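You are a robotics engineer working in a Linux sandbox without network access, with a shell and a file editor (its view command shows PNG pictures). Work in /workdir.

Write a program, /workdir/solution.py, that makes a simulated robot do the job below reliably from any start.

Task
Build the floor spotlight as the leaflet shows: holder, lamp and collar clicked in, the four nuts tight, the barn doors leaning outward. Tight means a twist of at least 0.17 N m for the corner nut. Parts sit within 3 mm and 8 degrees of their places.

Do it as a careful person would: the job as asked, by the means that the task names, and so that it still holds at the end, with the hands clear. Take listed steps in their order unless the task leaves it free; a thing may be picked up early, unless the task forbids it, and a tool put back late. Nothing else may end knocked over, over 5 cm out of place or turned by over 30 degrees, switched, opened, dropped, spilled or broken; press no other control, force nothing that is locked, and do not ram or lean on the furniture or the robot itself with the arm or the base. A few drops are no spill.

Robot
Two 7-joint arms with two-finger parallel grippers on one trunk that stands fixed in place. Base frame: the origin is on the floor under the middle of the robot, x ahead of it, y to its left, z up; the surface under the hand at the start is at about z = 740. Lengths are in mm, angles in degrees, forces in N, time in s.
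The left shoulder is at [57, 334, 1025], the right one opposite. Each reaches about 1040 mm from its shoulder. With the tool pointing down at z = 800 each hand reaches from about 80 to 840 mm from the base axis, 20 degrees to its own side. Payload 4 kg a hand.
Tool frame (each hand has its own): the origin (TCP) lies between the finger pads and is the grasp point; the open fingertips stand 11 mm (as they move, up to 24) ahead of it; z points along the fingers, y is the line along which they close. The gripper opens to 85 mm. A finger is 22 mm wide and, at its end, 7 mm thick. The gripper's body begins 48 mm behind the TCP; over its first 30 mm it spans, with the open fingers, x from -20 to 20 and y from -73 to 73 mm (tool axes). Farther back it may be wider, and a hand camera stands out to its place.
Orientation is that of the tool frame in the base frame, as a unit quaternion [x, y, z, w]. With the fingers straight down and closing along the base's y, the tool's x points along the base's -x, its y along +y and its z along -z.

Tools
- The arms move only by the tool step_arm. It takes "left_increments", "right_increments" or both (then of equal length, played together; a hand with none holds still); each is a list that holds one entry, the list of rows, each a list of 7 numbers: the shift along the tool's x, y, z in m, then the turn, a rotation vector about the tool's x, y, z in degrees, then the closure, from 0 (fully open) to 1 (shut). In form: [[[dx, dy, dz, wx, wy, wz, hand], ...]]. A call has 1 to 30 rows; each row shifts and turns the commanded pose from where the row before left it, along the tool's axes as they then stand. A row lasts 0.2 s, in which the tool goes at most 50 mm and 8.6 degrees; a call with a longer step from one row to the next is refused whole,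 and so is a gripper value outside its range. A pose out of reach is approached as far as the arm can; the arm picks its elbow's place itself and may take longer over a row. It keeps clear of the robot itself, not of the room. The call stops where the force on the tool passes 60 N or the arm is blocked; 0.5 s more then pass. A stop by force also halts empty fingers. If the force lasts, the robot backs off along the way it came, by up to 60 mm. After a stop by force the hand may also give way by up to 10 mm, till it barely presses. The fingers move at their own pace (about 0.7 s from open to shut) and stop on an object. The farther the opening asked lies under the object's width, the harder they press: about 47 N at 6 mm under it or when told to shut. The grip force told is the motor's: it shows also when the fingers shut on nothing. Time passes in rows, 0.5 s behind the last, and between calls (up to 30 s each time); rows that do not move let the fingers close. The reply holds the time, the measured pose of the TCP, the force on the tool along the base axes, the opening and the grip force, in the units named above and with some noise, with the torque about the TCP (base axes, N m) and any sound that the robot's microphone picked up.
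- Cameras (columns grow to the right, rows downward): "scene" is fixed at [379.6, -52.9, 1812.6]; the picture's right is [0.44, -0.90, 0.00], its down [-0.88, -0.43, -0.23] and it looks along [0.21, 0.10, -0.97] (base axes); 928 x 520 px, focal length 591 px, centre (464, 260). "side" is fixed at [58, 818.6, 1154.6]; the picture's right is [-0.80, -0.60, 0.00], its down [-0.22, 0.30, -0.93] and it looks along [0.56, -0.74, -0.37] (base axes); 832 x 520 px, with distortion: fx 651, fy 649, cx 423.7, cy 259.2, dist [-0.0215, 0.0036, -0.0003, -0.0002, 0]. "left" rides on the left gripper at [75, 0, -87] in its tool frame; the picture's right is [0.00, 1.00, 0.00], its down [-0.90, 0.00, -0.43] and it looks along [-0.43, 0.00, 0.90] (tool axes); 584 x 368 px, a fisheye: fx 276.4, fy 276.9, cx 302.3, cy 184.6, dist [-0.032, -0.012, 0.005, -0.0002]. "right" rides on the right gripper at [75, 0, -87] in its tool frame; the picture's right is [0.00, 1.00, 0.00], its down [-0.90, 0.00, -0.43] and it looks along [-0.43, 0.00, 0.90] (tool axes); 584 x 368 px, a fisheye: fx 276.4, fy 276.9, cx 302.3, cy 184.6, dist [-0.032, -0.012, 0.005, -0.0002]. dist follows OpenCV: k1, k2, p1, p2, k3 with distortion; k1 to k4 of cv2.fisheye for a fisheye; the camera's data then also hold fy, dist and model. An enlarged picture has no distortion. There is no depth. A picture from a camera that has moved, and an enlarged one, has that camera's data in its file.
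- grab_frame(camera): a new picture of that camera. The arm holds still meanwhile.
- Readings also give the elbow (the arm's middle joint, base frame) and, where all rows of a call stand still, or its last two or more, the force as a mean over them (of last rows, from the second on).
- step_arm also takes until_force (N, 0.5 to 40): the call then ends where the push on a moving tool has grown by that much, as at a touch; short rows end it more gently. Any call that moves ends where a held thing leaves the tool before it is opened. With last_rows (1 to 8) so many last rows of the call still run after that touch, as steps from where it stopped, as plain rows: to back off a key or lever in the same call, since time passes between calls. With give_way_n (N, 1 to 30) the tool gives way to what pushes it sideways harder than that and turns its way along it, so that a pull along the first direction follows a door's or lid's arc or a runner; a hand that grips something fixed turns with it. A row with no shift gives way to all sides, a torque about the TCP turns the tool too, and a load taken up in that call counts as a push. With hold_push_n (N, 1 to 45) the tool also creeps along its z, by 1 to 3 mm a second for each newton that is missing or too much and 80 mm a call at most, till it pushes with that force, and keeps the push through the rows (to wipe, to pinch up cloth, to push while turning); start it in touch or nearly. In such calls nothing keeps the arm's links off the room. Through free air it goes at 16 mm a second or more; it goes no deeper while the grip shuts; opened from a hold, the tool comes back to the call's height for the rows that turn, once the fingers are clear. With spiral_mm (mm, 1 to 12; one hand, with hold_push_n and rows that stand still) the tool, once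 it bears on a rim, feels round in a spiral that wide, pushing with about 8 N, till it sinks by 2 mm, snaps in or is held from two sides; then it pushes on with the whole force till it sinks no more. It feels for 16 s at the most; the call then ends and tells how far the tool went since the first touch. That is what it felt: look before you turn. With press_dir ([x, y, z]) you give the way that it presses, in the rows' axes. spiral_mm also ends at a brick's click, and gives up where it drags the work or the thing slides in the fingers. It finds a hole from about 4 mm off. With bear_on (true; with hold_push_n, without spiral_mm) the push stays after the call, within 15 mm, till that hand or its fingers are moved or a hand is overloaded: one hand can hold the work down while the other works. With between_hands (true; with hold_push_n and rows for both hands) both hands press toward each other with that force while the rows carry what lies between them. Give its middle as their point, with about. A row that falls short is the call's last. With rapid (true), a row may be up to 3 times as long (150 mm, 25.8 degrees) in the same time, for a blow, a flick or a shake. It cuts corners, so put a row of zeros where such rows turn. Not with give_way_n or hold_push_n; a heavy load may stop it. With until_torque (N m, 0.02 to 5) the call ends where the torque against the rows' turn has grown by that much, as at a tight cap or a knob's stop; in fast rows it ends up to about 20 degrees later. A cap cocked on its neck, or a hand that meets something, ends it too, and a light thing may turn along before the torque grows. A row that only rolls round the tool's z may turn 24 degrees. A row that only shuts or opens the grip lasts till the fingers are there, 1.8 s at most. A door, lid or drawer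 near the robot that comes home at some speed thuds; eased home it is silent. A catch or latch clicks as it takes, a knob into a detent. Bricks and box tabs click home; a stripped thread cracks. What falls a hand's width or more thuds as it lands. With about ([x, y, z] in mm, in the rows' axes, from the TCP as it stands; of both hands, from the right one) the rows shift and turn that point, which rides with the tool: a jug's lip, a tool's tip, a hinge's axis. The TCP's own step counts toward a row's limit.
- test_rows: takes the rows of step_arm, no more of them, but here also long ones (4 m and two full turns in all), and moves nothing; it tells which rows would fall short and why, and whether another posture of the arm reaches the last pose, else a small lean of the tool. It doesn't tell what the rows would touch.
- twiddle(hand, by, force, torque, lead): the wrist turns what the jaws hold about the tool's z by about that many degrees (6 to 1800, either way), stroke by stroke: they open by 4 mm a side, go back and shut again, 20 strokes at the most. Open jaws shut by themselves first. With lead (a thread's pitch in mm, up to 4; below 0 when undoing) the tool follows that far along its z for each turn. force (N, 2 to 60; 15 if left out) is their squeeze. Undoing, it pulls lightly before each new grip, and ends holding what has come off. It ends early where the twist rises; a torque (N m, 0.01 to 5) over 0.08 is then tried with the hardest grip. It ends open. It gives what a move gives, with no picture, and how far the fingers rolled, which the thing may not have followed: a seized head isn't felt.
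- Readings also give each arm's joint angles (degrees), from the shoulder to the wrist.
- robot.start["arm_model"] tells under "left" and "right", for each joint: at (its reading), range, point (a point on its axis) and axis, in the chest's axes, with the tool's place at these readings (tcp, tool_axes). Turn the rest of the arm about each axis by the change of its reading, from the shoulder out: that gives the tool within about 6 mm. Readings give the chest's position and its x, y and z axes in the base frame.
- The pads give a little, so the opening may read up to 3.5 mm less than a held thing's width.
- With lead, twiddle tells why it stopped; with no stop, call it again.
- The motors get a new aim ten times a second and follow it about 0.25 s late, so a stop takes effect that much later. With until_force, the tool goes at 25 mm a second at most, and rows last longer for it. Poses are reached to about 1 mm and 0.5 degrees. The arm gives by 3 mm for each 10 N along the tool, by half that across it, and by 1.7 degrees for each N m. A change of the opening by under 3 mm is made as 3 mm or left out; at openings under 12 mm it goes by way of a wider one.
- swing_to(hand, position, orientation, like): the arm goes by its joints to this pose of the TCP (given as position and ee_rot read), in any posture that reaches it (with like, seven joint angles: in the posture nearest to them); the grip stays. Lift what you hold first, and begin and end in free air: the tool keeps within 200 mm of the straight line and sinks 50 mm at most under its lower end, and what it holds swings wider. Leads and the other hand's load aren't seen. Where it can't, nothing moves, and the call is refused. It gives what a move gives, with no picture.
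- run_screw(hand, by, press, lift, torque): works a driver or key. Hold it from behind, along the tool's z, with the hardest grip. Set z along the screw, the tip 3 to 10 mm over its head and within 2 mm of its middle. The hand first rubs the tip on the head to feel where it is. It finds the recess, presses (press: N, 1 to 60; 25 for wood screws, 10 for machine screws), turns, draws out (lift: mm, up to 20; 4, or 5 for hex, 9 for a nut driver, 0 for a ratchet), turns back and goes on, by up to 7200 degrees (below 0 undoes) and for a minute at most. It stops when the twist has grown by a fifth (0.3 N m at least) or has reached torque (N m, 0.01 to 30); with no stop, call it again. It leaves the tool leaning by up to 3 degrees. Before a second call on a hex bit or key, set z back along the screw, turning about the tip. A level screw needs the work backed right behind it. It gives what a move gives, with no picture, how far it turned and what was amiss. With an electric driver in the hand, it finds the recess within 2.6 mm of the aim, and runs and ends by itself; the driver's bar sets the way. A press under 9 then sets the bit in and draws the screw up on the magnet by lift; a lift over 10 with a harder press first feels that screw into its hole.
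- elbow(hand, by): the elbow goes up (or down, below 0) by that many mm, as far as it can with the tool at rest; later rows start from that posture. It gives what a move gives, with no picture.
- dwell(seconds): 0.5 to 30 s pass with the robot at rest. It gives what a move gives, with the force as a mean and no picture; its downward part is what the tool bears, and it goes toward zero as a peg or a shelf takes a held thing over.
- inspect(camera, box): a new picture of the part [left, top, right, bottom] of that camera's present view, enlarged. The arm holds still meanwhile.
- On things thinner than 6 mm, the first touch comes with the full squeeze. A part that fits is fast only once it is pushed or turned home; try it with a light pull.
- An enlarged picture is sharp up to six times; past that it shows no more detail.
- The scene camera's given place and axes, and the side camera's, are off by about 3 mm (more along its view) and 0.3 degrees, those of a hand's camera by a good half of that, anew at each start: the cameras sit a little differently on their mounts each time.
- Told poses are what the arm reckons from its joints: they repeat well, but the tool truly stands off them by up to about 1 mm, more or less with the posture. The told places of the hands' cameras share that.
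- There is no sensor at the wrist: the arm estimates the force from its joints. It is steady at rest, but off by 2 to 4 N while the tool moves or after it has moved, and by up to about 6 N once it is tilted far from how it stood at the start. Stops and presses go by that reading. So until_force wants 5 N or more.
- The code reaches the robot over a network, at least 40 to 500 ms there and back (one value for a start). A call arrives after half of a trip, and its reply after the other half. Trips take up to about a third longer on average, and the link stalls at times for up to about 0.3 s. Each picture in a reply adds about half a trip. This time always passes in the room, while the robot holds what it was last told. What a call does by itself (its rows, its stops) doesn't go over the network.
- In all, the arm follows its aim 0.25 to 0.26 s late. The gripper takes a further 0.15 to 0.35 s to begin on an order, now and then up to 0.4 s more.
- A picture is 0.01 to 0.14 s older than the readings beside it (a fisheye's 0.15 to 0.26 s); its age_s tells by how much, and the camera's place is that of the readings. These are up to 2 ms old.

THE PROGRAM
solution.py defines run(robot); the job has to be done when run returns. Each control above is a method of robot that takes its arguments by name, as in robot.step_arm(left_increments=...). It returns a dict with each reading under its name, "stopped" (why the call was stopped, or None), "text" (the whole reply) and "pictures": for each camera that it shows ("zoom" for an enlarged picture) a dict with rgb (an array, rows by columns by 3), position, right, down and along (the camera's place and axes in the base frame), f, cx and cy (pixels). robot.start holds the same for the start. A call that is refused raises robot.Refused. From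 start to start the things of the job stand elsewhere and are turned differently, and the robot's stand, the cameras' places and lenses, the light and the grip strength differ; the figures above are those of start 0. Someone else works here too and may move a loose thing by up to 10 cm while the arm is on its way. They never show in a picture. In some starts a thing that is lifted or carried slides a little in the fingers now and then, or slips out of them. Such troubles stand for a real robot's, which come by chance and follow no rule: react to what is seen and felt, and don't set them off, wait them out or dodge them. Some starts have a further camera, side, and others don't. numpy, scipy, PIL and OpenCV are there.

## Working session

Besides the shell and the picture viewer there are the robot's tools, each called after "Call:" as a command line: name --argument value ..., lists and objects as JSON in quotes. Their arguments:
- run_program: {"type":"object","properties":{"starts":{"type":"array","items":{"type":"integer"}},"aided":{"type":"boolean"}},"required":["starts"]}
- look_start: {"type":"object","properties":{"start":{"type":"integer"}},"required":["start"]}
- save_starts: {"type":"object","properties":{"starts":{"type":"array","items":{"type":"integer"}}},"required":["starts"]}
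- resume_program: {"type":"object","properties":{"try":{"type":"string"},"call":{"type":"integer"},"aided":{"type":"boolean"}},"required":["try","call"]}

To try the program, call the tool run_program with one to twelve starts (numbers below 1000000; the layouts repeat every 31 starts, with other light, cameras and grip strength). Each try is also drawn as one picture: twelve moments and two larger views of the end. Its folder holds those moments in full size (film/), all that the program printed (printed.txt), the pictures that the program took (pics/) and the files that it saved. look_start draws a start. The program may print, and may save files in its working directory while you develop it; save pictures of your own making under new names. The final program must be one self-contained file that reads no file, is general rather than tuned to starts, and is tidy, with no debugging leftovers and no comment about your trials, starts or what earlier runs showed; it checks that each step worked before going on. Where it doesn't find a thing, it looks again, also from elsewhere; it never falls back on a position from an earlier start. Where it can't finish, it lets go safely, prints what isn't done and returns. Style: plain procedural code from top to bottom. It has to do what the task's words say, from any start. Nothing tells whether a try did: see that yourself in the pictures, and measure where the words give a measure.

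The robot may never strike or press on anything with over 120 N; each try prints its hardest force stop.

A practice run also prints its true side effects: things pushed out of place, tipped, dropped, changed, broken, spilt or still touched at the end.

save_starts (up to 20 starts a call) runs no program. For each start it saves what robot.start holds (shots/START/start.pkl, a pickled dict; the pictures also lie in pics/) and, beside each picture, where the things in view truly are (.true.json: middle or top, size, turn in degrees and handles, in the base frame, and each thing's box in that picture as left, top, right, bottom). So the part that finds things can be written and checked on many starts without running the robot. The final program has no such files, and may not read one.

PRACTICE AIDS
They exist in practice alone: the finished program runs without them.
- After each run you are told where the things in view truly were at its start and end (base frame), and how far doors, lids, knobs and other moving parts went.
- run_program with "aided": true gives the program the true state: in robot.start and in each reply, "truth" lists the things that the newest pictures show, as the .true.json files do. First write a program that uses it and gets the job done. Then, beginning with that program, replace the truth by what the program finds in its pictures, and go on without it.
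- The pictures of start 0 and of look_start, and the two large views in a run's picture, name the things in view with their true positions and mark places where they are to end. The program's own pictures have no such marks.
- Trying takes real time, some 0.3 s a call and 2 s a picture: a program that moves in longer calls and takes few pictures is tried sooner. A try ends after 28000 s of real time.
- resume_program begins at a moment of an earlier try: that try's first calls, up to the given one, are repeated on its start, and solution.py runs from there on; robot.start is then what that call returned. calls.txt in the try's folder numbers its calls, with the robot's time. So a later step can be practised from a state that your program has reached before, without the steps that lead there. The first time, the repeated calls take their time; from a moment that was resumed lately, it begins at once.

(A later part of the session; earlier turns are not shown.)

```bash
cd /workdir && cat dev/p5_plan.py
```

```text
# ---------------------------------------------------------------- the hand and the room it needs

def tip_of(width):
    """How far the fingertips stand ahead of the TCP."""
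    return float(np.interp(width, (0, 12, 25, 40, 60, 85), (24.1, 24.4, 24.1, 22.8, 19.3, 11.3)))


def opening_for(width):
    return float(np.clip(width + 8, 13, 85))


def hand_boxes(narrow, wide):
    """Low and high corners of boxes that hold the +y half of the hand at any opening from narrow to wide."""
    tip, near, far = tip_of(narrow), narrow / 2, wide / 2
    return np.float32([((-11, near, tip - 37.5), (11, far + 7.5, tip)),
                       ((-8, near + 3, tip - 40), (8, far + 13.5, tip - 7)),
                       ((-15, near - 4, tip - 58), (15, far + 32, tip - 35)),
                       ((-22, -20, -105), (22, max(65, far + 33), tip - 49)),
                       ((-42, -20, -150), (42, 42, -76)),
                       ((30, -20, -120), (106, 20, -74)),
                       ((-61, -20, -110), (-37, 24, -64)),
                       ((-55, -20, -360), (55, 55, -128)),
                       ((0, -20, -205), (92, 42, -128))])


def hand_points(boxes, counts):
    """A lattice of points in each box of both halves of the hand."""
    points = np.vstack([np.stack(np.meshgrid(*np.linspace(low, high, counts).T), -1).reshape(-1, 3) for low, high in boxes])
    return np.vstack([points, points * (1, -1, 1)])


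def room(pose, boxes, points):
    """The gap (mm, 25 at most) between the points and the hand at the pose, or on its way there along its z."""
    local = (points - np.float32(pose[:3, 3])) @ np.float32(pose[:3, :3])
    x, y, z = local[(local[:, 2] < boxes[:, 1, 2].max() + 25) & (local[:, 2] > -380) & (np.abs(local[:, 1]) < 100)].T
    low, high, y = boxes[:, 0, :, None], boxes[:, 1, :, None], np.abs(y)
    outside = np.maximum(np.maximum(low[:, 0] - x, x - high[:, 0]), np.maximum(low[:, 1] - y, y - high[:, 1]))
    return float(np.maximum(outside, z - high[:, 2]).min(initial=25))


def surface(kind):
    return np.vstack([SHAPES[kind]["points"], SHAPES[kind]["skin"]])


def all_points(without):
    return np.vstack([np.empty((0, 3))] + [carry(thing["pose"], surface(thing["kind"])) for thing in state["things"]
                                           if not any(thing is other for other in without)])


def obstacles(near, without=()):
    """Points on the known things: all of those near the point, and a share of those farther off."""
    points = all_points(without)
    distance, share = norm(points - near), np.arange(len(points))
    return np.float32(points[(distance < 60) | (distance < 130) & (share % 3 == 0) | (points[:, 2] > TABLE + 35) & (share % 9 == 0)])


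def inland(places):
    """How far each of the places lies within the table's edges."""
    return np.array([cv2.pointPolygonTest(state["table"], (float(place[0]), float(place[1])), True) for place in places])


def arm_room(hand, pose, points):
    """The gap between the points and the forearm."""
    elbow = elbow_for(hand, pose)
    forearm = pose[:3, 3] - WRIST_TO_TCP * pose[:3, 2] - elbow
    part = np.clip((points - elbow) @ forearm / (forearm @ forearm), 0, 1)
    return norm(points - elbow - part[:, None] * forearm).min(initial=200) - 65


# ---------------------------------------------------------------- ways to grip each part

def both_ends(low, high, dips):
    return [((0, 0, high), Y, -Z, dips), ((0, 0, low), Y, Z, dips)]


PANEL_PINCHES = [((x, 0, 79), Y, -Z, (12, 18)) for x in (-24, 0, 24)] \
    + [((side * 42.3, 0, 45), Y, -side * X, (18,)) for side in (-1, 1)] + [((0, 0, 39.5), Z, Y, (0.9,))]

# A pinch: a point, the line along which the fingers close, the way in, and how far past the point the pads may dip.
PINCHES = {
    "holder": both_ends(0, 24, (9, 14, 20)) + [((0, 0, 12), Y, X, (6, 11))],
    "reflector": both_ends(21.5, 30, (8, 12, 17)) + [((0, 0, 26), Y, X, (10,))],
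    "ring": both_ends(3.8, 20, (9, 13, 18)) + [((0, 0, 12), Y, X, (10,))],
    "lens": both_ends(7, 19, (7, 10.5, 16)) + [((0, 0, 13), Y, X, (10,))],
    "nut": both_ends(4, 14, (7.4, 10, 13)) + [((0, 0, 9), Y, X, (6, 10))],
    "lamp": both_ends(0, 38, (12, 17)) + [((0, 0, z), Y, X, (3.5, 5.8)) for z in (-1, 30)]
    + [((0, y, 21.5), Z, X, (4.5,)) for y in (-6, -3, 0, 3, 6)],
    "louvred panel": PANEL_PINCHES,
    "plain panel": PANEL_PINCHES,
    "mount": [((0, 0, 13.7), Y, -Z, (5.1,))],
    "collar": both_ends(8, 24.6, (9, 15)) + [((side * 36, 0, 24.6), Y, -Z, (10,)) for side in (-1, 1)] + [((0, 0, 14), Y, X, (10,))],
    "filter": [((0, -25.5, 24), across, -Z, (10, 15)) for across in (X, Y)]
    + [((0, 4, 2), X, way * Z, (1.3, 5)) for way in (-1, 1)],
    "leaf": [((0, 0.8, -11), X, way * BLADE_NORMAL, (1.8, 2.8, 4.2, 5.6, 9)) for way in (-1, 1)]
    + [((0, 0.8, -15.7), across, Z, (12,)) for across in (X, Y)]
    + [((x, 9.5, 12.5), CHORD, way * CHORD_NORMAL, (2.2, 4.5, 8)) for x in (-12, 0, 12) for way in (-1, 1)]
    + [(BLADE * along, X, way * BLADE_NORMAL, (2.5, 5, 9)) for along in (8, 15, 22, 29, 40) for way in (-1, 1)]
    + [(BLADE * 44.6 + X * x, BLADE_NORMAL, -BLADE, (14, 22)) for x in (-20, 0, 20)]
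    + [(BLADE * 29 + X * side * 31, BLADE_NORMAL, -side * X, (14, 22)) for side in (-1, 1)],
}


def grip_at(kind, tip):
    """The grip that results with the middle of the fingertips at that frame of the part, or None."""
    points = carry(inv(tip), surface(kind))
    inside = np.minimum(11 - np.abs(points[:, 0]), np.minimum(-points[:, 2], points[:, 2] + 37.5))
    points, inside = points[inside > 0], inside[inside > 0]
    if not len(points):
        return None
    low, high = points[:, 1].min(), points[:, 1].max()
    centres, spreads, edgewise = [], [], kind == "leaf" and high - low > 36
    for face in (low, high):
        weights = np.clip(inside / 2.5, 0, 1) * (np.abs(points[:, 1] - face) < 0.45)
        centres.append(np.average(points, 0, weights))
        spreads.append(np.sqrt((weights @ norm(points - centres[-1]) ** 2 / weights.sum() + 0.5) * weights.max()))
        if weights.max() < 0.36 or edgewise and centres[-1][2] > -2.2:
            return None
    width, skew = high - low, norm((centres[0] - centres[1])[::2])
    frame = tip @ shift(0, (low + high) / 2, -tip_of(width))
    slant = 0.3 if kind == "leaf" and not edgewise else 0.17
    if not 2 < width < 82.5 or skew > 2 + slant * width or room(frame, hand_boxes(width + 1.2, opening_for(width)), surface(kind)) < 0.4:
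        return None
    lever = norm(carry(tip, np.mean(centres, 0)) - SHAPES[kind]["skin"].mean(0))
    return {"frame": frame, "width": width, "cost": (2 + lever / 10) / min(spreads) + 8 * skew / (width + 5) + 0.4 * (width > 78) + 3 * edgewise}


def pinch_tips(kind):
    """Groups of like frames for the fingertips: at the part's pinches, and close above the table that a flat part lies on."""
    for point, across, inward, dips in PINCHES[kind]:
        pinch = shift(*point)
        pinch[:3, :3] = np.c_[np.cross(across, inward), across, inward]
        for lean in (0, 8, -8, 17, -17, 30, -30, 45, -45, 60, -60):
            for dip in dips:
                yield [pinch @ shift(aside, 0, dip - 11 * abs(np.sin(np.radians(lean)))) @ turn_y(lean) for aside in (0, 3, -3, 6, -6)]
    for lie in KINDS[kind]["lies"] if kind in ("leaf", "lamp") else ():
        for yaw in range(0, 180, 10):
            for lean in (0, 20, -20, 35, -35, 48, -48, 58, -58):
                floor = inv(resting(kind, lie)) @ turn_z(yaw) @ shift(z=TABLE + 0.5 + 11 * abs(np.sin(np.radians(lean))))
                yield [floor @ shift(aside) @ DOWN @ turn_y(lean) for aside in range(-54, 55, 2)]


def grips_of(kind):
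    """All the grips on a part: the tool's frame in the part's frame, the width, and a cost for a weak hold."""
    if kind not in state["grips"]:
        groups = [[grip for grip in (grip_at(kind, tip) for tip in tips) if grip] for tips in pinch_tips(kind)]
        grips = [min(group, key=lambda grip: round(grip["cost"], 1)) for group in groups if group]
        state["grips"][kind] = grips + [{**grip, "frame": grip["frame"] @ turn_z(180)} for grip in grips]
    return state["grips"][kind]


def vary_grips(kind):
    """Adds grips that lie a little off the known ones, for a part in a tight place."""
    grips = grips_of(kind)
    chance = np.random.default_rng(len(grips))
    tips = [grip["frame"] @ shift(*chance.normal((0, 0, tip_of(grip["width"])), (4, 0, 2))) @ turn(chance.normal(0, (4, 8, 6)))
            for grip in chance.choice(grips, 1500)]
    grips += [{**grip, "cost": grip["cost"] + 2} for grip in (grip_at(kind, tip) for tip in tips) if grip]


def likes(kind):
    """The turns that leave a part looking the same."""
    return np.array([turn_z(yaw) for yaw in range(0, 360, 15)] if KINDS[kind]["round"] else symmetries(kind))


def boxes_for(grip):
    return hand_boxes(grip["width"], opening_for(grip["width"]))


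def over_table(tools, grip):
    """How far the hand stays above the table at each of the poses."""
    boxes, up = boxes_for(grip), tools[..., 2, None, :3] * (1, 0, 1) - np.abs(tools[..., 2, None, :3]) * Y
    return np.minimum(boxes[:, 0] * up, boxes[:, 1] * up).sum(-1).min(-1) + tools[..., 2, 3] - TABLE


def efforts(hand, tools, grip, rise):
    """What it costs the arm to grip at each of the poses and to lift by rise; infinite where it cannot."""
    leans, costs = np.degrees(np.arccos(np.clip(-tools[..., 2, 2], -1, 1))), np.full(tools.shape[:-2], np.inf)
    reach = norm(tools[..., :3, 3] - WRIST_TO_TCP * tools[..., :3, 2] - state["shoulder"][hand])
    fits = (leans < 95) & (reach < UPPER_ARM + FOREARM) & (over_table(tools, grip) > -0.3)
    if fits.any():
        poses = np.array([tools[fits], tools[fits] @ shift(z=-30), shift(z=rise) @ tools[fits]])
        costs[fits] = strain(hand, poses).max(0) + (leans[fits] / 50) ** 2
    return costs


def failures(frame):
    """How often a grip like this one has been in vain in the present step."""
    return sum(rows_between(frame, other @ like, 4) < 2 for other in state["failed"] for like in (np.eye(4), turn_z(180)))


def ways_to_hold(kind, poses, grips, without, rise, hands=HANDS):
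    """For each hand and grip that can hold the part at one of the poses and lift it by rise, the best way, cheapest first."""
    poses, ways = np.array(poses), []
    points = obstacles(carry(poses[0], middle_of(SHAPES[kind])), without)
    tall = points[points[:, 2] > TABLE + 60]
    for index, grip in enumerate(grips):
        tools, gaps = poses @ grip["frame"], {}
        for hand in hands:
            costs, best = efforts(hand, tools, grip, rise) + 2 * failures(grip["frame"]), {"cost": np.inf}
            for at in np.argsort(costs):
                if costs[at] >= best["cost"] - 0.2:
                    break
                if at not in gaps:
                    gaps[at] = 25
                    for height in np.linspace(0, rise, 2 + int(rise // 25)) if tools[at, 2, 2] > -0.9995 else (0,):
                        if gaps[at] > 0.8:
                            gaps[at] = min(gaps[at], room(shift(z=height) @ tools[at], boxes_for(grip), points))
                if gaps[at] > 0.8 and costs[at] + 3 / gaps[at] < best["cost"] and arm_room(hand, tools[at], tall) > 0:
                    best = {"cost": costs[at] + 3 / gaps[at], "hand": hand, "grip": grip, "index": index, "pose": poses[at], "gap": gaps[at]}
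            ways += [best] if best["cost"] < np.inf else []
    return sorted(ways, key=price)


def price(way):
    return way["cost"] + way["grip"]["cost"]


# ---------------------------------------------------------------- getting a part from one grip into another

def other_than(hand):
    return HANDS[hand == "left"]


def hands_apart(first, second):
    """The gap between two hands with these grips on one part."""
    boxes = boxes_for(first), boxes_for(second)
    points = np.float32(np.vstack([hand_points(boxes[0][:3], 5), hand_points(boxes[0][3:], 4)]))
    relative = inv(first["frame"]) @ second["frame"]
    return min(room(relative, boxes[1][:2], points), room(relative, boxes[1][2:], points) - 8)


MEETING_TURNS = np.array([placed(turn(vector), (0, 0, 0)) for vector in Rotation.random(1500, 1).as_rotvec(degrees=True)])


def meeting_spots():
    """Places in the air between the arms, well within the table's edges and away from the chassis, each with a cost."""
    spots, kept = np.array([(x, y) for x in range(420, 700, 20) for y in range(-300, 301, 20)], float), []
    costs = norm(spots - (470, 0)) / 150 + np.maximum(130 - inland(spots), 0) / 25 \
        + np.maximum(240 - norm(spots - state["chassis"]["pose"][:2, 3]), 0) / 60
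    for at in np.argsort(costs):
        if len(kept) < 3 and (norm(spots[kept] - spots[at]) > 90).all():
            kept.append(at)
    return [(np.append(spots[at], height), costs[at] - costs.min() + extra) for at in kept for height, extra in ((900, 0), (990, 0.5))]


def meeting(kind, spots, giver, given, taken):
    """The cost and the pose of a part in the air at which both hands can have it in their grips."""
    taker, best = other_than(giver), (np.inf, None)
    for spot, extra, points in spots:
        if extra >= best[0]:
            continue
        poses = shift(*spot) @ MEETING_TURNS @ shift(*-middle_of(SHAPES[kind]))
        tools = {giver: poses @ given["frame"], taker: poses @ taken["frame"]}
        costs = extra + sum(np.maximum(strain(hand, tools[hand]), strain(hand, tools[hand] @ shift(z=-80)))
                            + np.where(tools[hand][:, 2, 2] < 0.1, 0.5 * (1 + SIDE[hand] * tools[hand][:, 1, 2]), np.inf) for hand in HANDS)
        costs[tools["right"][:, 1, 2] - tools["left"][:, 1, 2] < 0.8] = np.inf
        for at in np.argsort(costs)[:6]:
            if costs[at] < best[0] and all(room(pose, hand_boxes(0, 85), points) > 20 and arm_room(hand, pose, points) > 20
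                                           for hand in HANDS for pose in (tools[hand][at], tools[hand][at] @ shift(z=-80))):
                best = costs[at], poses[at]
    return best


def varied(ways, most):
    """The cheapest ways that differ from each other."""
    kept = []
    for way in ways:
        if len(kept) < most and all(way["hand"] != other["hand"] or rows_between(way["grip"]["frame"], other["grip"]["frame"], 4) > 2.4 for other in kept):
            kept.append(way)
    return kept


def handover(thing, firsts, seconds):
    """The cheapest passing of a part from one of the first ways to hold it to one of the second."""
    kind = thing["kind"]
    pairs = [(price(first) + price(second), first, second, like)
             for first in firsts for second in seconds if first["hand"] != second["hand"] for like in likes(kind)[::2 if KINDS[kind]["round"] else 1]]
    best, tries, spots = {"cost": np.inf}, 0, [(spot, extra, obstacles(spot, [thing])) for spot, extra in meeting_spots()]
    for cost, first, second, like in sorted(pairs, key=lambda pair: pair[0]):
        taken = {**second["grip"], "frame": like @ second["grip"]["frame"]}
        if cost + 1 >= best["cost"] or tries > 60:
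            break
        if angle_between(first["grip"]["frame"][:3, 2], taken["frame"][:3, 2]) > 55 and (gap := hands_apart(first["grip"], taken)) > 3:
            tries += 1
            strained, pose = meeting(kind, spots, first["hand"], first["grip"], taken)
            if cost + strained + 6 / gap < best["cost"]:
                best = {"cost": cost + strained + 6 / gap, "first": first, "taken": taken, "meeting": pose}
    return best


# A place to set a part down on is planned this far above the table; the rest of the way is felt.
SHY = 3.0


def free_spots(kind, without):
    """Places on the table with room for the part and a hand, the roomiest first."""
    spots = [(x, y) for x in range(300, 800, 20) for y in range(-400, 700, 20)]
    spaces = np.minimum(cKDTree(all_points(without)[::4, :2]).query(spots)[0], inland(spots)) - radius_of(SHAPES[kind])
    return [(spots[at], spaces[at]) for at in np.argsort(-spaces) if spaces[at] > 12]


def relay(thing, firsts, seconds):
    """The cheapest way to set the part down where one of the second ways to hold it can take it up again.
    If need be, it is let go a little above the table, the fingertips being on that."""
    kind, options, best = thing["kind"], [], {"cost": np.inf}
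    lies = np.array([[resting(kind, turn_z(yaw) @ lie) @ like for like in likes(kind)]
                     for lie in KINDS[kind]["lies"] for yaw in np.arange(0, KINDS[kind]["yaws"] or 1, 30)])
    spots = free_spots(kind, [thing])[:240:3]
    if not spots or not seconds or "panel" in kind:
        return best
    poses = np.array([shift(*spot) @ lies for spot, _ in spots])
    after = np.min([efforts(way["hand"], poses @ way["grip"]["frame"], way["grip"], 40) + price(way) for way in seconds], 0)
    after = after.min(2, keepdims=True) + np.array([15 / min(space, 70) for _, space in spots])[:, None, None]
    for first in firsts[:6]:
        drops, held = np.clip(-over_table(poses @ first["grip"]["frame"], first["grip"]), SHY, 16), poses.copy()
        held[..., 2, 3] += drops
        costs = efforts(first["hand"], held @ first["grip"]["frame"], first["grip"], 40) + after + (drops > SHY + 0.3) * (3 + drops / 5)
        options += [(costs[at].min() + price(first), first, held[at][costs[at] < costs[at].min() + 0.7])
                    for at in np.argsort(costs.min((1, 2)))[:8] if costs[at].min() < np.inf]
    for cost, first, places in sorted(options, key=lambda option: option[0]):
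        if cost + 0.5 >= best["cost"]:
            break
        for way in ways_to_hold(kind, places, [first["grip"]], [thing], 40, [first["hand"]]):
            gap = next((again["gap"] for second in seconds for again in
                        ways_to_hold(kind, resting(kind, way["pose"]) @ likes(kind), [second["grip"]], [thing], 40, [second["hand"]])), 0)
            if gap and cost + 3 / way["gap"] + 3 / gap < best["cost"]:
                best = {"cost": cost + 3 / way["gap"] + 3 / gap, "first": first, "down": way}
    return best


def route(thing, firsts, lasts):
    """How to get the part from one of the first ways to hold it into one of the last: straight, by way of the table,
    from hand to hand, or by up to three such changes."""
    kind, ends = thing["kind"], {(way["hand"], way["index"]): way for way in lasts}
    routes = [{"cost": price(way) + price(ends[key]), "first": way, "last": ends[key]}
              for way in firsts if (key := (way["hand"], way["index"])) in ends] + [{"cost": np.inf}]
    firsts, seconds = varied(firsts, 24), varied(lasts, 24)
    for extra, planner in ((3, relay), (5, handover), (8, relay), (10, handover), (20, handover)):
        if firsts and lasts and min(option["cost"] for option in routes) > extra + 3:
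            seconds = go_betweens(thing, seconds) if extra in (8, 20) else seconds
            option = planner(thing, firsts, seconds)
            routes.append({**option, "cost": option["cost"] + extra + 2 * thing.get(planner.__name__, 0)})
    return min(routes, key=lambda option: option["cost"])


def go_betweens(thing, lasts):
    """Ways to hold the part from which the other hand can take it in one of the last ways."""
    ways = [{"hand": hand, "grip": grip, "cost": 0} for grip in sorted(grips_of(thing["kind"]), key=lambda grip: grip["cost"])
            for hand in {other_than(way["hand"]) for way in lasts}]
    onward = [(way, handover(thing, [way], [last for last in lasts if last["hand"] != way["hand"]][:6])["cost"]) for way in varied(ways, 60)]
    return sorted([{**way, "cost": cost - way["grip"]["cost"]} for way, cost in onward if cost < np.inf], key=price)


# ---------------------------------------------------------------- sliding a part to where it can be gripped

def relief_of(points, corner):
    """A map, one cell to the mm from that corner on, of how high the things with these points stand, their rims left out."""
    relief = np.zeros((700, 700))
    np.maximum.at(relief, tuple(np.int32(points[:, :2] - corner).clip(0, 699).T), points[:, 2])
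    return ndimage.grey_erosion(ndimage.grey_dilation(relief, 9), 12)


def slides(thing):
    """Shifts along the table that take the thing to where it lies freer and in easier reach, with their costs, cheapest first.
    After shifts that were in vain, longer ones in other directions are preferred."""
    body, others, corner = carry(thing["pose"], SHAPES[thing["kind"]]["points"][::4]), all_points([thing]), centre_of(thing)[:2] - 350
    lengths, options, tree, relief = np.arange(4, 260, 4), [], cKDTree(others[:, :2]), relief_of(others, corner)
    for yaw in range(0, 360, 10):
        shifts = lengths[:, None] * turn_z(yaw)[:3, 0]
        places, bodies = centre_of(thing) + shifts, (body + shifts[:, None])[..., :2]
        crowding = 35 - np.minimum(tree.query(bodies, distance_upper_bound=35)[0], 35)
        clashes = (relief[tuple(np.int32(bodies - corner).T)].T > body[:, 2] + 2.5).sum(1)
        awkward = np.min([np.abs(norm((places - state["shoulder"][hand])[:, :2]) - 520) for hand in HANDS], 0)
        costs = np.cumsum(np.minimum(clashes / 8, 1)) + crowding.mean(1) / 4 + crowding.max(1) / 15 + lengths / 80
        costs += np.maximum(awkward - 130, 0) / 30 + np.interp(inland(places), (20, 35, 80), (30, 2, 0))
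        costs += 2 * sum(angle_between(shifts[0], earlier) < 25 for earlier in state["slid"])
        costs[:6] = np.inf
        costs += np.maximum(20 * len(state["slid"]) - lengths, 0) / 25
        options.append((costs.min(), shifts[costs.argmin()]))
    return sorted(options, key=lambda option: option[0])


def touches(thing):
    """Openings, costs and poses with which both fingertips rest on the thing, near its middle."""
    body, middle = carry(thing["pose"], surface(thing["kind"])), carry(thing["pose"], SHAPES[thing["kind"]]["skin"].mean(0))
    leaning = np.array([DOWN @ turn_y(lean) @ shift(9 * np.sign(lean)) for lean in (0, 20, -20, 35, -35, 48, 60)])
    for yaw in range(0, 360, 30):
        for offset in (0, 10, -10):
            spot = shift(*middle[:2]) @ turn_z(yaw) @ shift(offset)
            along, across, heights = carry(inv(spot), body).T
            for width in (12, 30, 46):
                low, high = sorted(heights[(np.abs(along) < 11) & (np.abs(side * across - width / 2 - 3) < 5)].max(initial=0) for side in (-1, 1))
                if high - low < 20 < low:
                    yield width, (high - low + abs(offset)) / 8 + (width - 12) / 12, shift(z=high) @ spot @ leaning @ shift(z=-tip_of(width))


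def slide_for(thing):
    """The cheapest way to make one of the shifts with the fingertips pressed on the thing."""
    best, stances = {"cost": np.inf}, list(touches(thing))
    for cost, move_by in slides(thing)[:12]:
        stroke = np.array([shift(*offset) for offset in np.linspace(0, move_by, 3 + int(norm(move_by) / 15))])
        points = np.vstack([obstacles(centre_of(thing) + move_by * part, [thing]) for part in (0, 0.6)])
        options = [(cost + extra + effort, hand, width, start) for width, extra, starts in stances for hand in HANDS if cost + extra < best["cost"]
                   for start, effort in zip(starts, efforts(hand, stroke[[0, -1], None] @ shift(z=2) @ starts, {"width": width}, 40).max(0))]
        for total, hand, width, start in sorted(options, key=lambda option: option[0]):
            path = stroke @ start
            path[4:, 2, 3] -= over_table(start, {"width": width}) - 2
            if total < best["cost"] and all(room(pose, hand_boxes(width, width), points) > 1.5 and arm_room(hand, pose, points) > 0 for pose in path):
                grip = {"frame": inv(thing["pose"]) @ start, "width": width}
                best = {"cost": total, "first": {"hand": hand, "pose": thing["pose"], "grip": grip}, "slide": move_by}
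    return best
```

```bash
cd /workdir && cat dev/p9_seat.py
```

```text
# ---------------------------------------------------------------- seating a part

def rise_for(step):
    """How far above its seat a part is clear of all that is built."""
    return max(step["entry"] + (20 if step["kind"] == "nut" else 14), 151 - step["seat"][2, 3])


def ways_to_seat(step, grips, without, hands=HANDS):
    poses = shift(z=step["proud"]) @ seat_of(step) @ likes(step["kind"])
    return ways_to_hold(step["kind"], poses, grips, without, rise_for(step) - step["proud"], hands)


def over_seat(step, height):
    """The pose of the hand that holds its part so high above the seat."""
    return shift(z=height) @ seat_of(step) @ step["like"] @ state["hold"]["grip"]["frame"]


def call_witness(drop):
    """Brings the free hand near the one that holds a part. Returns that hand with each pose from which it is to look."""
    hand = other_than(state["hold"]["hand"])
    poses = witness_poses(hand, state["hold"]["thing"], drop)
    if poses:
        set_grip(hand, 85)
        travel(hand, poses[0])
        refine_assembly(hand)
    return [(hand, pose) for pose in poses]


def bearings(step, thing, hand, witnesses):
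    """Pictures of the part with its host, from the witnesses and from the hand. The first corrects the host's pose;
    the others are brought to agree with it on where the host is."""
    host, pictures = of_kind(step["host"])[0], []
    mouth = carry(seat_of(step), Z * (step["entry"] + SHAPES[step["kind"]]["points"][:, 2].min()))
    for eye, pose in witnesses + [(hand, tool(hand))] * (not witnesses or in_view(hand, mouth)):
        if rows_between(tool(eye), pose) > 0.3:
            travel(eye, pose)
        picture = look(eye, (centre_of(thing) + mouth) / 2, max(65, radius_of(SHAPES[step["kind"]]) + 32))
        seen, score = locate(host, [picture], 3, (1.5, 1.5, 1.5 if pictures else 0.5, 0.1, 0.1, 0.2 if pictures else 1.5), swivel=0)
        if enough(score) and pictures:
            pictures.append({**picture, "pose": host["pose"] @ inv(seen) @ picture["pose"]})
        elif enough(score):
            move(host, seen)
        pictures = pictures or [picture]
    return pictures


def sight_in_hand(pictures):
    """The pose and score of the part in the hand. Several pictures also show one that has swung round between the pads."""
    hand, thing = state["hold"]["hand"], state["hold"]["thing"]
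    if len(pictures) == 1:
        return locate(thing, pictures, 2, (0.3, 0.5, 0.25, 0.4, 0.4, 1), slide_axes(hand), 0)
    pads, held, sights = tool(hand) @ shift(z=18), thing["pose"], []
    for swung in (0, 30, -30, 60, -60):
        if not sights or sights[0][1] < 0.55:
            thing["pose"] = pads @ turn_y(swung) @ inv(pads) @ held
            pose, score = locate(thing, pictures, 9, (2, 2, 2, 2, 2, 4), slide_axes(hand), 20)
            sights.append((pose, score - (0.08 if swung else 0)))
    thing["pose"] = held
    return max(sights, key=lambda sight: sight[1])


def line_up(step):
    """Brings the part in the hand close over its seat and measures it against its host. Returns the witnesses."""
    hold = state["hold"]
    hand, thing, rise = hold["hand"], hold["thing"], rise_for(step)
    hover = over_seat(step, rise)
    aside = raised(hand, shift(*unit(hover[:3, 0] * (1, 1, 0)) * -65) @ hover, 0) if step["kind"] in ("mount", "collar") else None
    travel(hand, hover if aside is None else aside)
    check_hold()
    if step["kind"] not in FLAT:
        refine_assembly(hand)
        line(hand, over_seat(step, rise))
        line(hand, over_seat(step, min(rise, step["entry"] + 20)), 5, until_force=10)
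        carry_along()
    witnesses = call_witness(rise) if step["kind"] in FLAT or step.get("missed") else []
    pose, score = sight_in_hand(bearings(step, thing, hand, witnesses))
    if enough(score):
        hold["grip"] = {**hold["grip"], "frame": inv(pose) @ tool(hand)}
    if not gripped(hand, hold["grip"]) \
            or not ways_to_hold(step["kind"], [shift(z=step["proud"]) @ seat_of(step) @ step["like"]], [hold["grip"]], [thing], 0, [hand]):
        line(hand, shift(z=max(0, hover[2, 3] - tool(hand)[2, 3])) @ state["aim"][hand], 10)
        raise Trouble("the %s sits badly in the hand" % step["kind"])
    return witnesses


def feel_in(step):
    """Lowers the part in the hand till it bears on something, and tries a little to one side each time that this is the rim.
    Returns how far it stays above its place."""
    hand, goal, depth = state["hold"]["hand"], over_seat(step, step["proud"]), step["entry"] - step["proud"]
    line(hand, shift(z=max(tool(hand)[2, 3] - goal[2, 3], depth + 8)) @ goal)
    line(hand, shift(z=depth + 6) @ goal, 3, until_force=8)
    rim = goal[2, 3] + depth - 1.6
    for count in range(0 if tool(hand)[2, 3] > rim + 10 else 3 if step["snug"] else 14):
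        aim = shift(*carry(turn_z(137.5 * count), X * 0.45 * np.sqrt(count))) @ goal
        above, inside, below = (shift(z=height) @ aim for height in (depth + 3, depth - 7, -11))
        line(hand, above)
        follow(hand, straight(state["aim"][hand], inside, 1.3) + straight(inside, below, max(1.5, depth / 20)), until_force=6)
        if step["snug"] and state["clicks"] < step["clicks"]:
            rim = max(rim, tool(hand)[2, 3] - 1.8)
            press(hand, [state["aim"][hand]] * 8, 22, spiral_mm=2.5)
            relieve(hand)
        if tool(hand)[2, 3] < rim or state["clicks"] >= step["clicks"] > 0 or not gripped(hand, state["hold"]["grip"]):
            break
    for _ in range(3):
        height = tool(hand)[2, 3]
        if goal[2, 3] + 1.3 < height < rim and gripped(hand, state["hold"]["grip"]):
            line(hand, shift(z=goal[2, 3] - height - 13) @ state["aim"][hand], max(1.5, depth / 25), until_force=9)
        if tool(hand)[2, 3] > height - 0.3:
            break
    carry_along()
    return tool(hand)[2, 3] - goal[2, 3]


def put_home(step, way):
    """Puts the part in the hand into its seat and lets go."""
    hold = state["hold"]
    hand, step["like"] = hold["hand"], inv(shift(z=step["proud"]) @ seat_of(step)) @ way["pose"]
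    witnesses = line_up(step)
    short = feel_in(step)
    if gripped(hand, hold["grip"]) and short > max(2.4, (step["entry"] - step["proud"]) / 2):
        line(hand, shift(z=max(rise_for(step) - step["proud"] - short, 5)) @ state["aim"][hand], 8)
        step["missed"] = step.get("missed", 0) + 1
        if step["missed"] % 3 == 0:
            park(other_than(hand))
            put_aside()
        raise Trouble("the %s will not go in" % step["kind"])
    state["hold"] = None
    open_and_leave(hand, hold["grip"])
    check_seat(step, hold["thing"], hand, witnesses[-1:], -step["proud"] - 2.5 < short < 2)


def check_seat(step, thing, hand, witnesses, felt_home):
    """Looks whether the part lies in its seat. If so, it is from now on one with the chassis."""
    pictures, let_go = bearings(step, thing, hand, witnesses), thing["pose"]
    seat, foot = seat_of(step) @ step["like"], Z * (SHAPES[step["kind"]]["points"][:, 2].min() + step["entry"] / 2)
    sagged = [shift(z=step["proud"]) @ seat @ shift(*foot) @ turn_x(-tilt) @ shift(*-foot) for tilt in {0, step["sag"] / 2, step["sag"]}]
    sights = []
    for thing["pose"] in sagged + [let_go]:
        sights.append(locate(thing, pictures, 0, (1, 1, 1.5, 1.5, 1.5, 1.5)))
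    pose, score = max(sights, key=lambda sight: sight[1])
    off = carry(pose, foot) - carry(seat, foot)
    slack = 3.7 if felt_home else 2.4
    looks_home = norm(off[:2]) < 1.25 * slack and -slack < off[2] < step["proud"] + slack and angle_between(pose[:3, 2], seat[:3, 2]) < 3.5 + step["sag"]
    if not (looks_home and enough(score + (0.1 if felt_home else -0.15)) or state["clicks"] >= step["clicks"] > 0):
        step["missed"] = step.get("missed", 0) + 1
        pose, score = max((pose, score), locate(thing, pictures, 15, (3, 3, 3, 6, 6, 6), slide_axes(hand), 35), key=lambda sight: sight[1])
        if not enough(score - 0.1):
            lose(thing)
        thing.update(pose=pose, views=[], unsure=False)
        raise Trouble("the %s is not in its seat" % step["kind"])
    thing.update(pose=pose if step["kind"] == "leaf" else seat, seat=step["seat"] @ step["like"])
    step["part"] = thing


def centre_on(hand, part, height):
    """Corrects the place of a seated part that stands so high above its seat."""
    refine_assembly(hand)
    seat = part["pose"]
    part["pose"] = shift(z=height) @ seat
    picture = look(hand, centre_of(part), radius_of(SHAPES[part["kind"]]) + 20)
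    pose, score = locate(part, [picture], 2, (1, 1, 0.4, 0.2, 0.2, 1), swivel=0)
    part["pose"] = shift(*(pose - seat)[:2, 3]) @ seat if enough(score) else seat


def click_in(step):
    """Pushes the seated part straight down with the fingertips, ever harder, till it clicks."""
    part, (top, width) = step["part"], step["push"]
    grips = [{"frame": shift(z=top + step["proud"]) @ turn_z(45) @ DOWN @ turn_y(lean) @ shift(z=-tip_of(width)),
              "width": width, "cost": abs(lean) / 3} for lean in (0, 3, -3, 6, -6, 10, -10)]
    ways = ways_to_hold(step["kind"], part["pose"] @ likes(step["kind"]), grips, [part], 20)
    if not ways:
        raise Trouble("the %s cannot be pushed" % step["kind"])
    way = min(ways, key=lambda way: way["cost"] + way["grip"]["cost"] + norm(centre_of(part) - state["shoulder"][way["hand"]]) / 25)
    hand, frame = way["hand"], inv(part["pose"]) @ way["pose"] @ way["grip"]["frame"]
    park(other_than(hand))
    set_grip(hand, width)
    travel(hand, shift(z=20) @ part["pose"] @ frame)
    centre_on(hand, part, step["proud"])
    goal = part["pose"] @ frame
    for above in (12, 7, 4):
        line(hand, shift(z=above) @ goal)
    line(hand, shift(z=-8) @ goal, 3, until_force=6)
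    lean = np.zeros(3)
    for force in np.repeat((12, 18, 24, 30, 35, 40, 45), 2):
        drift = (goal - tool(hand))[:3, 3] * (1, 1, 0)
        lean += drift
        if press(hand, between(state["aim"][hand], shift(*drift) @ state["aim"][hand], 6), force)["stopped"]:
            lean[:] = 0
            break
        if state["clicks"] >= step["clicks"]:
            break
    line(hand, shift(*(Z * 0.75 * reading(hand, "ft_force")[2] - lean)) @ state["aim"][hand], 6)
    relieve(hand)
    line(hand, shift(z=25) @ state["aim"][hand], 10)
    if state["clicks"] < step["clicks"]:
        step["pushed"] = step.get("pushed", 0) + 1
        if step["pushed"] % 3 == 0 and not step["done"]:
            del step["part"], part["seat"]
        raise Trouble("the %s has not clicked" % step["kind"])


def stroke_for(nut):
    """The hand that can best turn the nut clockwise by rolling its wrist, and its poses on the way, relative to the nut.
    It leans only as far as its reach demands."""
    points, boxes, best = obstacles(centre_of(nut), [nut]), hand_boxes(22.4, 29), (np.inf,)
    for hand in HANDS:
        outward = centre_of(nut) - state["shoulder"][hand]
        for lean in range(16):
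            pivot = shift(*carry(nut["pose"], Z * (10.2 + lean / 25))) @ turn_z(heading(outward)) @ turn_y(-lean)
            tools = np.array([pivot @ turn_z(-yaw) @ DOWN @ shift(z=3.8 - lean / 25 - tip_of(22.4)) for yaw in range(0, 360, 8)])
            strains = strain(hand, shift(z=8) @ tools) + (np.abs(joints_for(hand, tools)[:, 5]) > 135)
            runs = ndimage.label([cost < 1.2 and room(pose, boxes, points) > 0.5 for pose, cost in zip(tools, strains)] * 2)[0]
            run = np.flatnonzero(runs == np.bincount(runs, minlength=2)[1:].argmax() + 1)[:37] % len(tools)
            cost = 30 / max(len(run), 1) + lean / 5 + strains.min() + norm(outward) / 1000
            if len(run) > 9 and cost < best[0]:
                best = cost, hand, inv(nut["pose"]) @ tools[run]
    if best[0] == np.inf:
        raise Trouble("the nut cannot be turned")
    return best[1:]


def holds_twist(hand, poses):
    """Rolls the hand through the poses with open fingers, then with the hardest grip. Tells whether the nut adds the twist asked for."""
    idle = [follow(hand, [pose])[hand + "_torque"][2] for pose in poses[1:]]
    follow(hand, poses[::-2])
    set_grip(hand, 0)
    twists = sorted(follow(hand, [pose])[hand + "_torque"][2] for pose in poses[1:])
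    return np.mean(twists[len(twists) // 2:]) - np.mean(idle) > TIGHT + 0.02


def tighten(step):
    """Screws the nut down, stroke by stroke, till it lies on the mount and is tight. The long strokes are made
    with a light grip, which slips before the chassis turns."""
    nut, tight = step["part"], False
    hand, frames = stroke_for(nut)
    park(other_than(hand))
    set_grip(hand, 29)
    travel(hand, nut["pose"] @ frames[0] @ shift(z=-30))
    height = max(0, step["proud"] - step.setdefault("turns", 0))
    centre_on(hand, nut, height)
    goal, most = shift(z=height) @ nut["pose"] @ frames[0], max(step["turns"] + 2, step["proud"] + 3)
    line(hand, goal @ shift(z=-16))
    line(hand, goal, 4, until_force=8)
    if rows_between(tool(hand), goal, 4) > 1:
        line(hand, goal @ shift(z=-25), 12)
        raise Trouble("the fingers do not get round the nut")
    while step["turns"] < most:
        poses = list(shift(z=max(0, step["proud"] - step["turns"] - 0.7)) @ nut["pose"] @ frames)
        stroke = poses[::3]
        if step["turns"] > step["proud"]:
            tight, stroke = holds_twist(hand, poses[:9]), poses[9::3]
            if tight:
                break
        set_grip(hand, 19.5)
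        if follow(hand, stroke)["stopped"] or not gripped(hand, {"width": 22.4}):
            break
        step["turns"] += (len(poses[::3]) - 1) * 24 / 360
        set_grip(hand, 29)
        follow(hand, poses[::3][::-1])
        raise_elbow(hand)
    open_and_leave(hand, {"width": 21}, 25)
    refine_assembly(hand)
    pose, score = locate(nut, [look(hand, centre_of(nut), 30)], 0, (0.5, 0.5, 3, 0.5, 0.5, 1))
    if not tight or not enough(score) or pose[2, 3] > nut["pose"][2, 3] + 3:
        raise Trouble("the nut is not tight")


# ---------------------------------------------------------------- the job

def plan_for(step):
    """The best part for the step, and the way to get it to its seat."""
    kind, hold, best = step["kind"], state["hold"], ({"cost": np.inf}, None)
    direct = ways_to_seat(step, [hold["grip"]], [hold["thing"]], [hold["hand"]]) if hold else []
    if direct:
        return {"cost": 0, "last": direct[0]}, hold["thing"]
    for thing in [hold["thing"]] if hold else loose(kind):
        if hold:
            firsts = [{"hand": hold["hand"], "grip": hold["grip"], "cost": 0, "index": -1}]
        else:
            firsts = ways_to_hold(kind, thing["pose"] @ likes(kind), grips_of(kind), [thing], lift_for(thing))
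        plan = route(thing, firsts, ways_to_seat(step, grips_of(kind), [thing]))
        awkward = price(plan["first"]) if "first" in plan else np.inf
        awkward += len(state["failed"]) - len(state["slid"]) - (0 if kind in ("leaf", "filter") else 5)
        worth = min(2 * awkward - 7, (6 if "first" in plan else 12) + 3 * state["troubles"])
        if not hold and awkward > 5 and (slide := slide_for(thing))["cost"] < worth:
            plan = {**slide, "cost": slide["cost"] + 20}
        plan["cost"] -= 3 * bool(thing.get("views"))
        if plan["cost"] < best[0]["cost"]:
            best = plan, thing
    return best


def fetch(step):
    """Does the next action that brings a part nearer to the step's seat."""
    if not state["hold"]:
        if "look at" in state:
            return study(state.pop("look at"), 150)
        if not loose(step["kind"]):
            return seek(step["kind"])
        for thing in loose(step["kind"]):
            if thing.get("unsure"):
                return make_sure(thing)
    state["refuted"] = []
    plan, thing = plan_for(step)
    if thing is None:
        if state["hold"]:
            put_aside()
        for thing in loose(step["kind"]):
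            thing["unsure"] = True
        vary_grips(step["kind"])
        raise Trouble("there is no way to take a %s to its seat" % step["kind"])
    if not state["hold"]:
        way, views = plan["first"], thing.setdefault("views", [])
        hand, goal = way["hand"], way["pose"] @ way["grip"]["frame"]
        park(other_than(hand))
        if len(views) < 3 and not any(hand == other and norm(turn_vector(inv(view) @ goal)) < 35 for other, view in views):
            set_grip(hand, 70)
            travel(hand, viewpoint(hand, goal))
            refine(hand, thing)
            views.append((hand, goal))
        elif "slide" in plan:
            slide_clear(thing, plan)
        else:
            pick_up(thing, way)
    elif "last" in plan:
        park(other_than(state["hold"]["hand"]))
        put_home(step, plan["last"])
    elif "down" in plan:
        set_down(plan["down"])
    else:
        pass_over(plan)


def recover():
    """Eases the hands after trouble, and notes a part that has slipped out of them."""
    call("dwell", seconds=2)
    for hand in HANDS:
        relieve(hand)
    hold = state["hold"]
    if hold and not gripped(hold["hand"], hold["grip"]):
        carry_along()
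        hold["grip"] = {**hold["grip"], "width": set_grip(hold["hand"], 0)}
        if hold["grip"]["width"] > 0.9:
            put_aside()
        else:
            back = hold["came from"] - tool(hold["hand"])[:3, 3]
            move(hold["thing"], shift(*unit(back) * min(norm(back), 70)) @ hold["thing"]["pose"])
        state["hold"] = None
        lose(hold["thing"])


def advance(step):
    """Does the next action that the step calls for. A part that has sprung out of its catch is clicked in again first.
    What the mount hid on the table is looked at once it is gone."""
    sprung = [other for other in state["steps"] if other["done"] and state["clicks"] < other["clicks"]]
    if sprung and not step["push"] and not state["hold"]:
        click_in(sprung[-1])
    elif "part" not in step:
        fetch(step)
    elif state["clicks"] < step["clicks"]:
        click_in(step)
    else:
        if step["kind"] == "nut":
            tighten(step)
        step["done"] = True
        if step["kind"] == "mount" and not of_kind("rest"):
            state["look at"] = next(np.append(pose[:2, 3], TABLE) for kind, pose in state["haunts"] if kind == "mount")


def begin(robot):
    pictures = robot.start["pictures"]
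    state.update(robot=robot, readings=dict(robot.start), things=[], refuted=[], haunts=[], grips={}, hold=None, clicks=0, troubles=0,
                 correction=dict.fromkeys(HANDS, np.eye(4)), closure=dict.fromkeys(HANDS, 0.0))
    state["steps"] = [{**step, "clicks": sum(bool(other["push"]) for other in STEPS[:index + 1]) * bool(step["push"]), "done": False}
                      for index, step in enumerate(STEPS)]
    state["shoulder"] = {hand: np.array(robot.start["chest position"]) + (60, 330 * SIDE[hand], 0) for hand in HANDS}
    state["aim"] = {hand: tool(hand) for hand in HANDS}
    state["lenses"] = {"scene": pictures["scene"], **{hand: {**pictures[hand], "mount": inv(tool(hand)) @ camera_pose(pictures[hand])} for hand in HANDS}}
    for hand in HANDS:
        calibrate(hand)
    find_chassis()


def work_at(step):
    """Acts till the step is done or has gone wrong too often."""
    state.update(troubles=0, failed=[], slid=[])
    troubled = False
    for _ in range(100):
        try:
            if troubled:
                recover()
            troubled = False
            advance(step)
        except (Trouble, state["robot"].Refused) as trouble:
            print("%s: %s" % (step["kind"], trouble))
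            state["troubles"], troubled = state["troubles"] + 1, True
        if step["done"] or state["troubles"] > 12:
            return


def build():
    """Takes the steps in their order, and goes no further than one that cannot be done."""
    for step in state["steps"]:
        if not step["done"]:
            work_at(step)
        if not step["done"]:
            return


def run(robot):
    try:
        begin(robot)
        build()
        if state["hold"]:
            put_aside()
        for hand in HANDS:
            park(hand)
    except (Trouble, robot.Refused) as trouble:
        print(trouble)
    left = [step["kind"] for step in state["steps"] if not step["done"]]
    print("Not done: " + ", ".join(left) if left else "The spotlight is built.")
```

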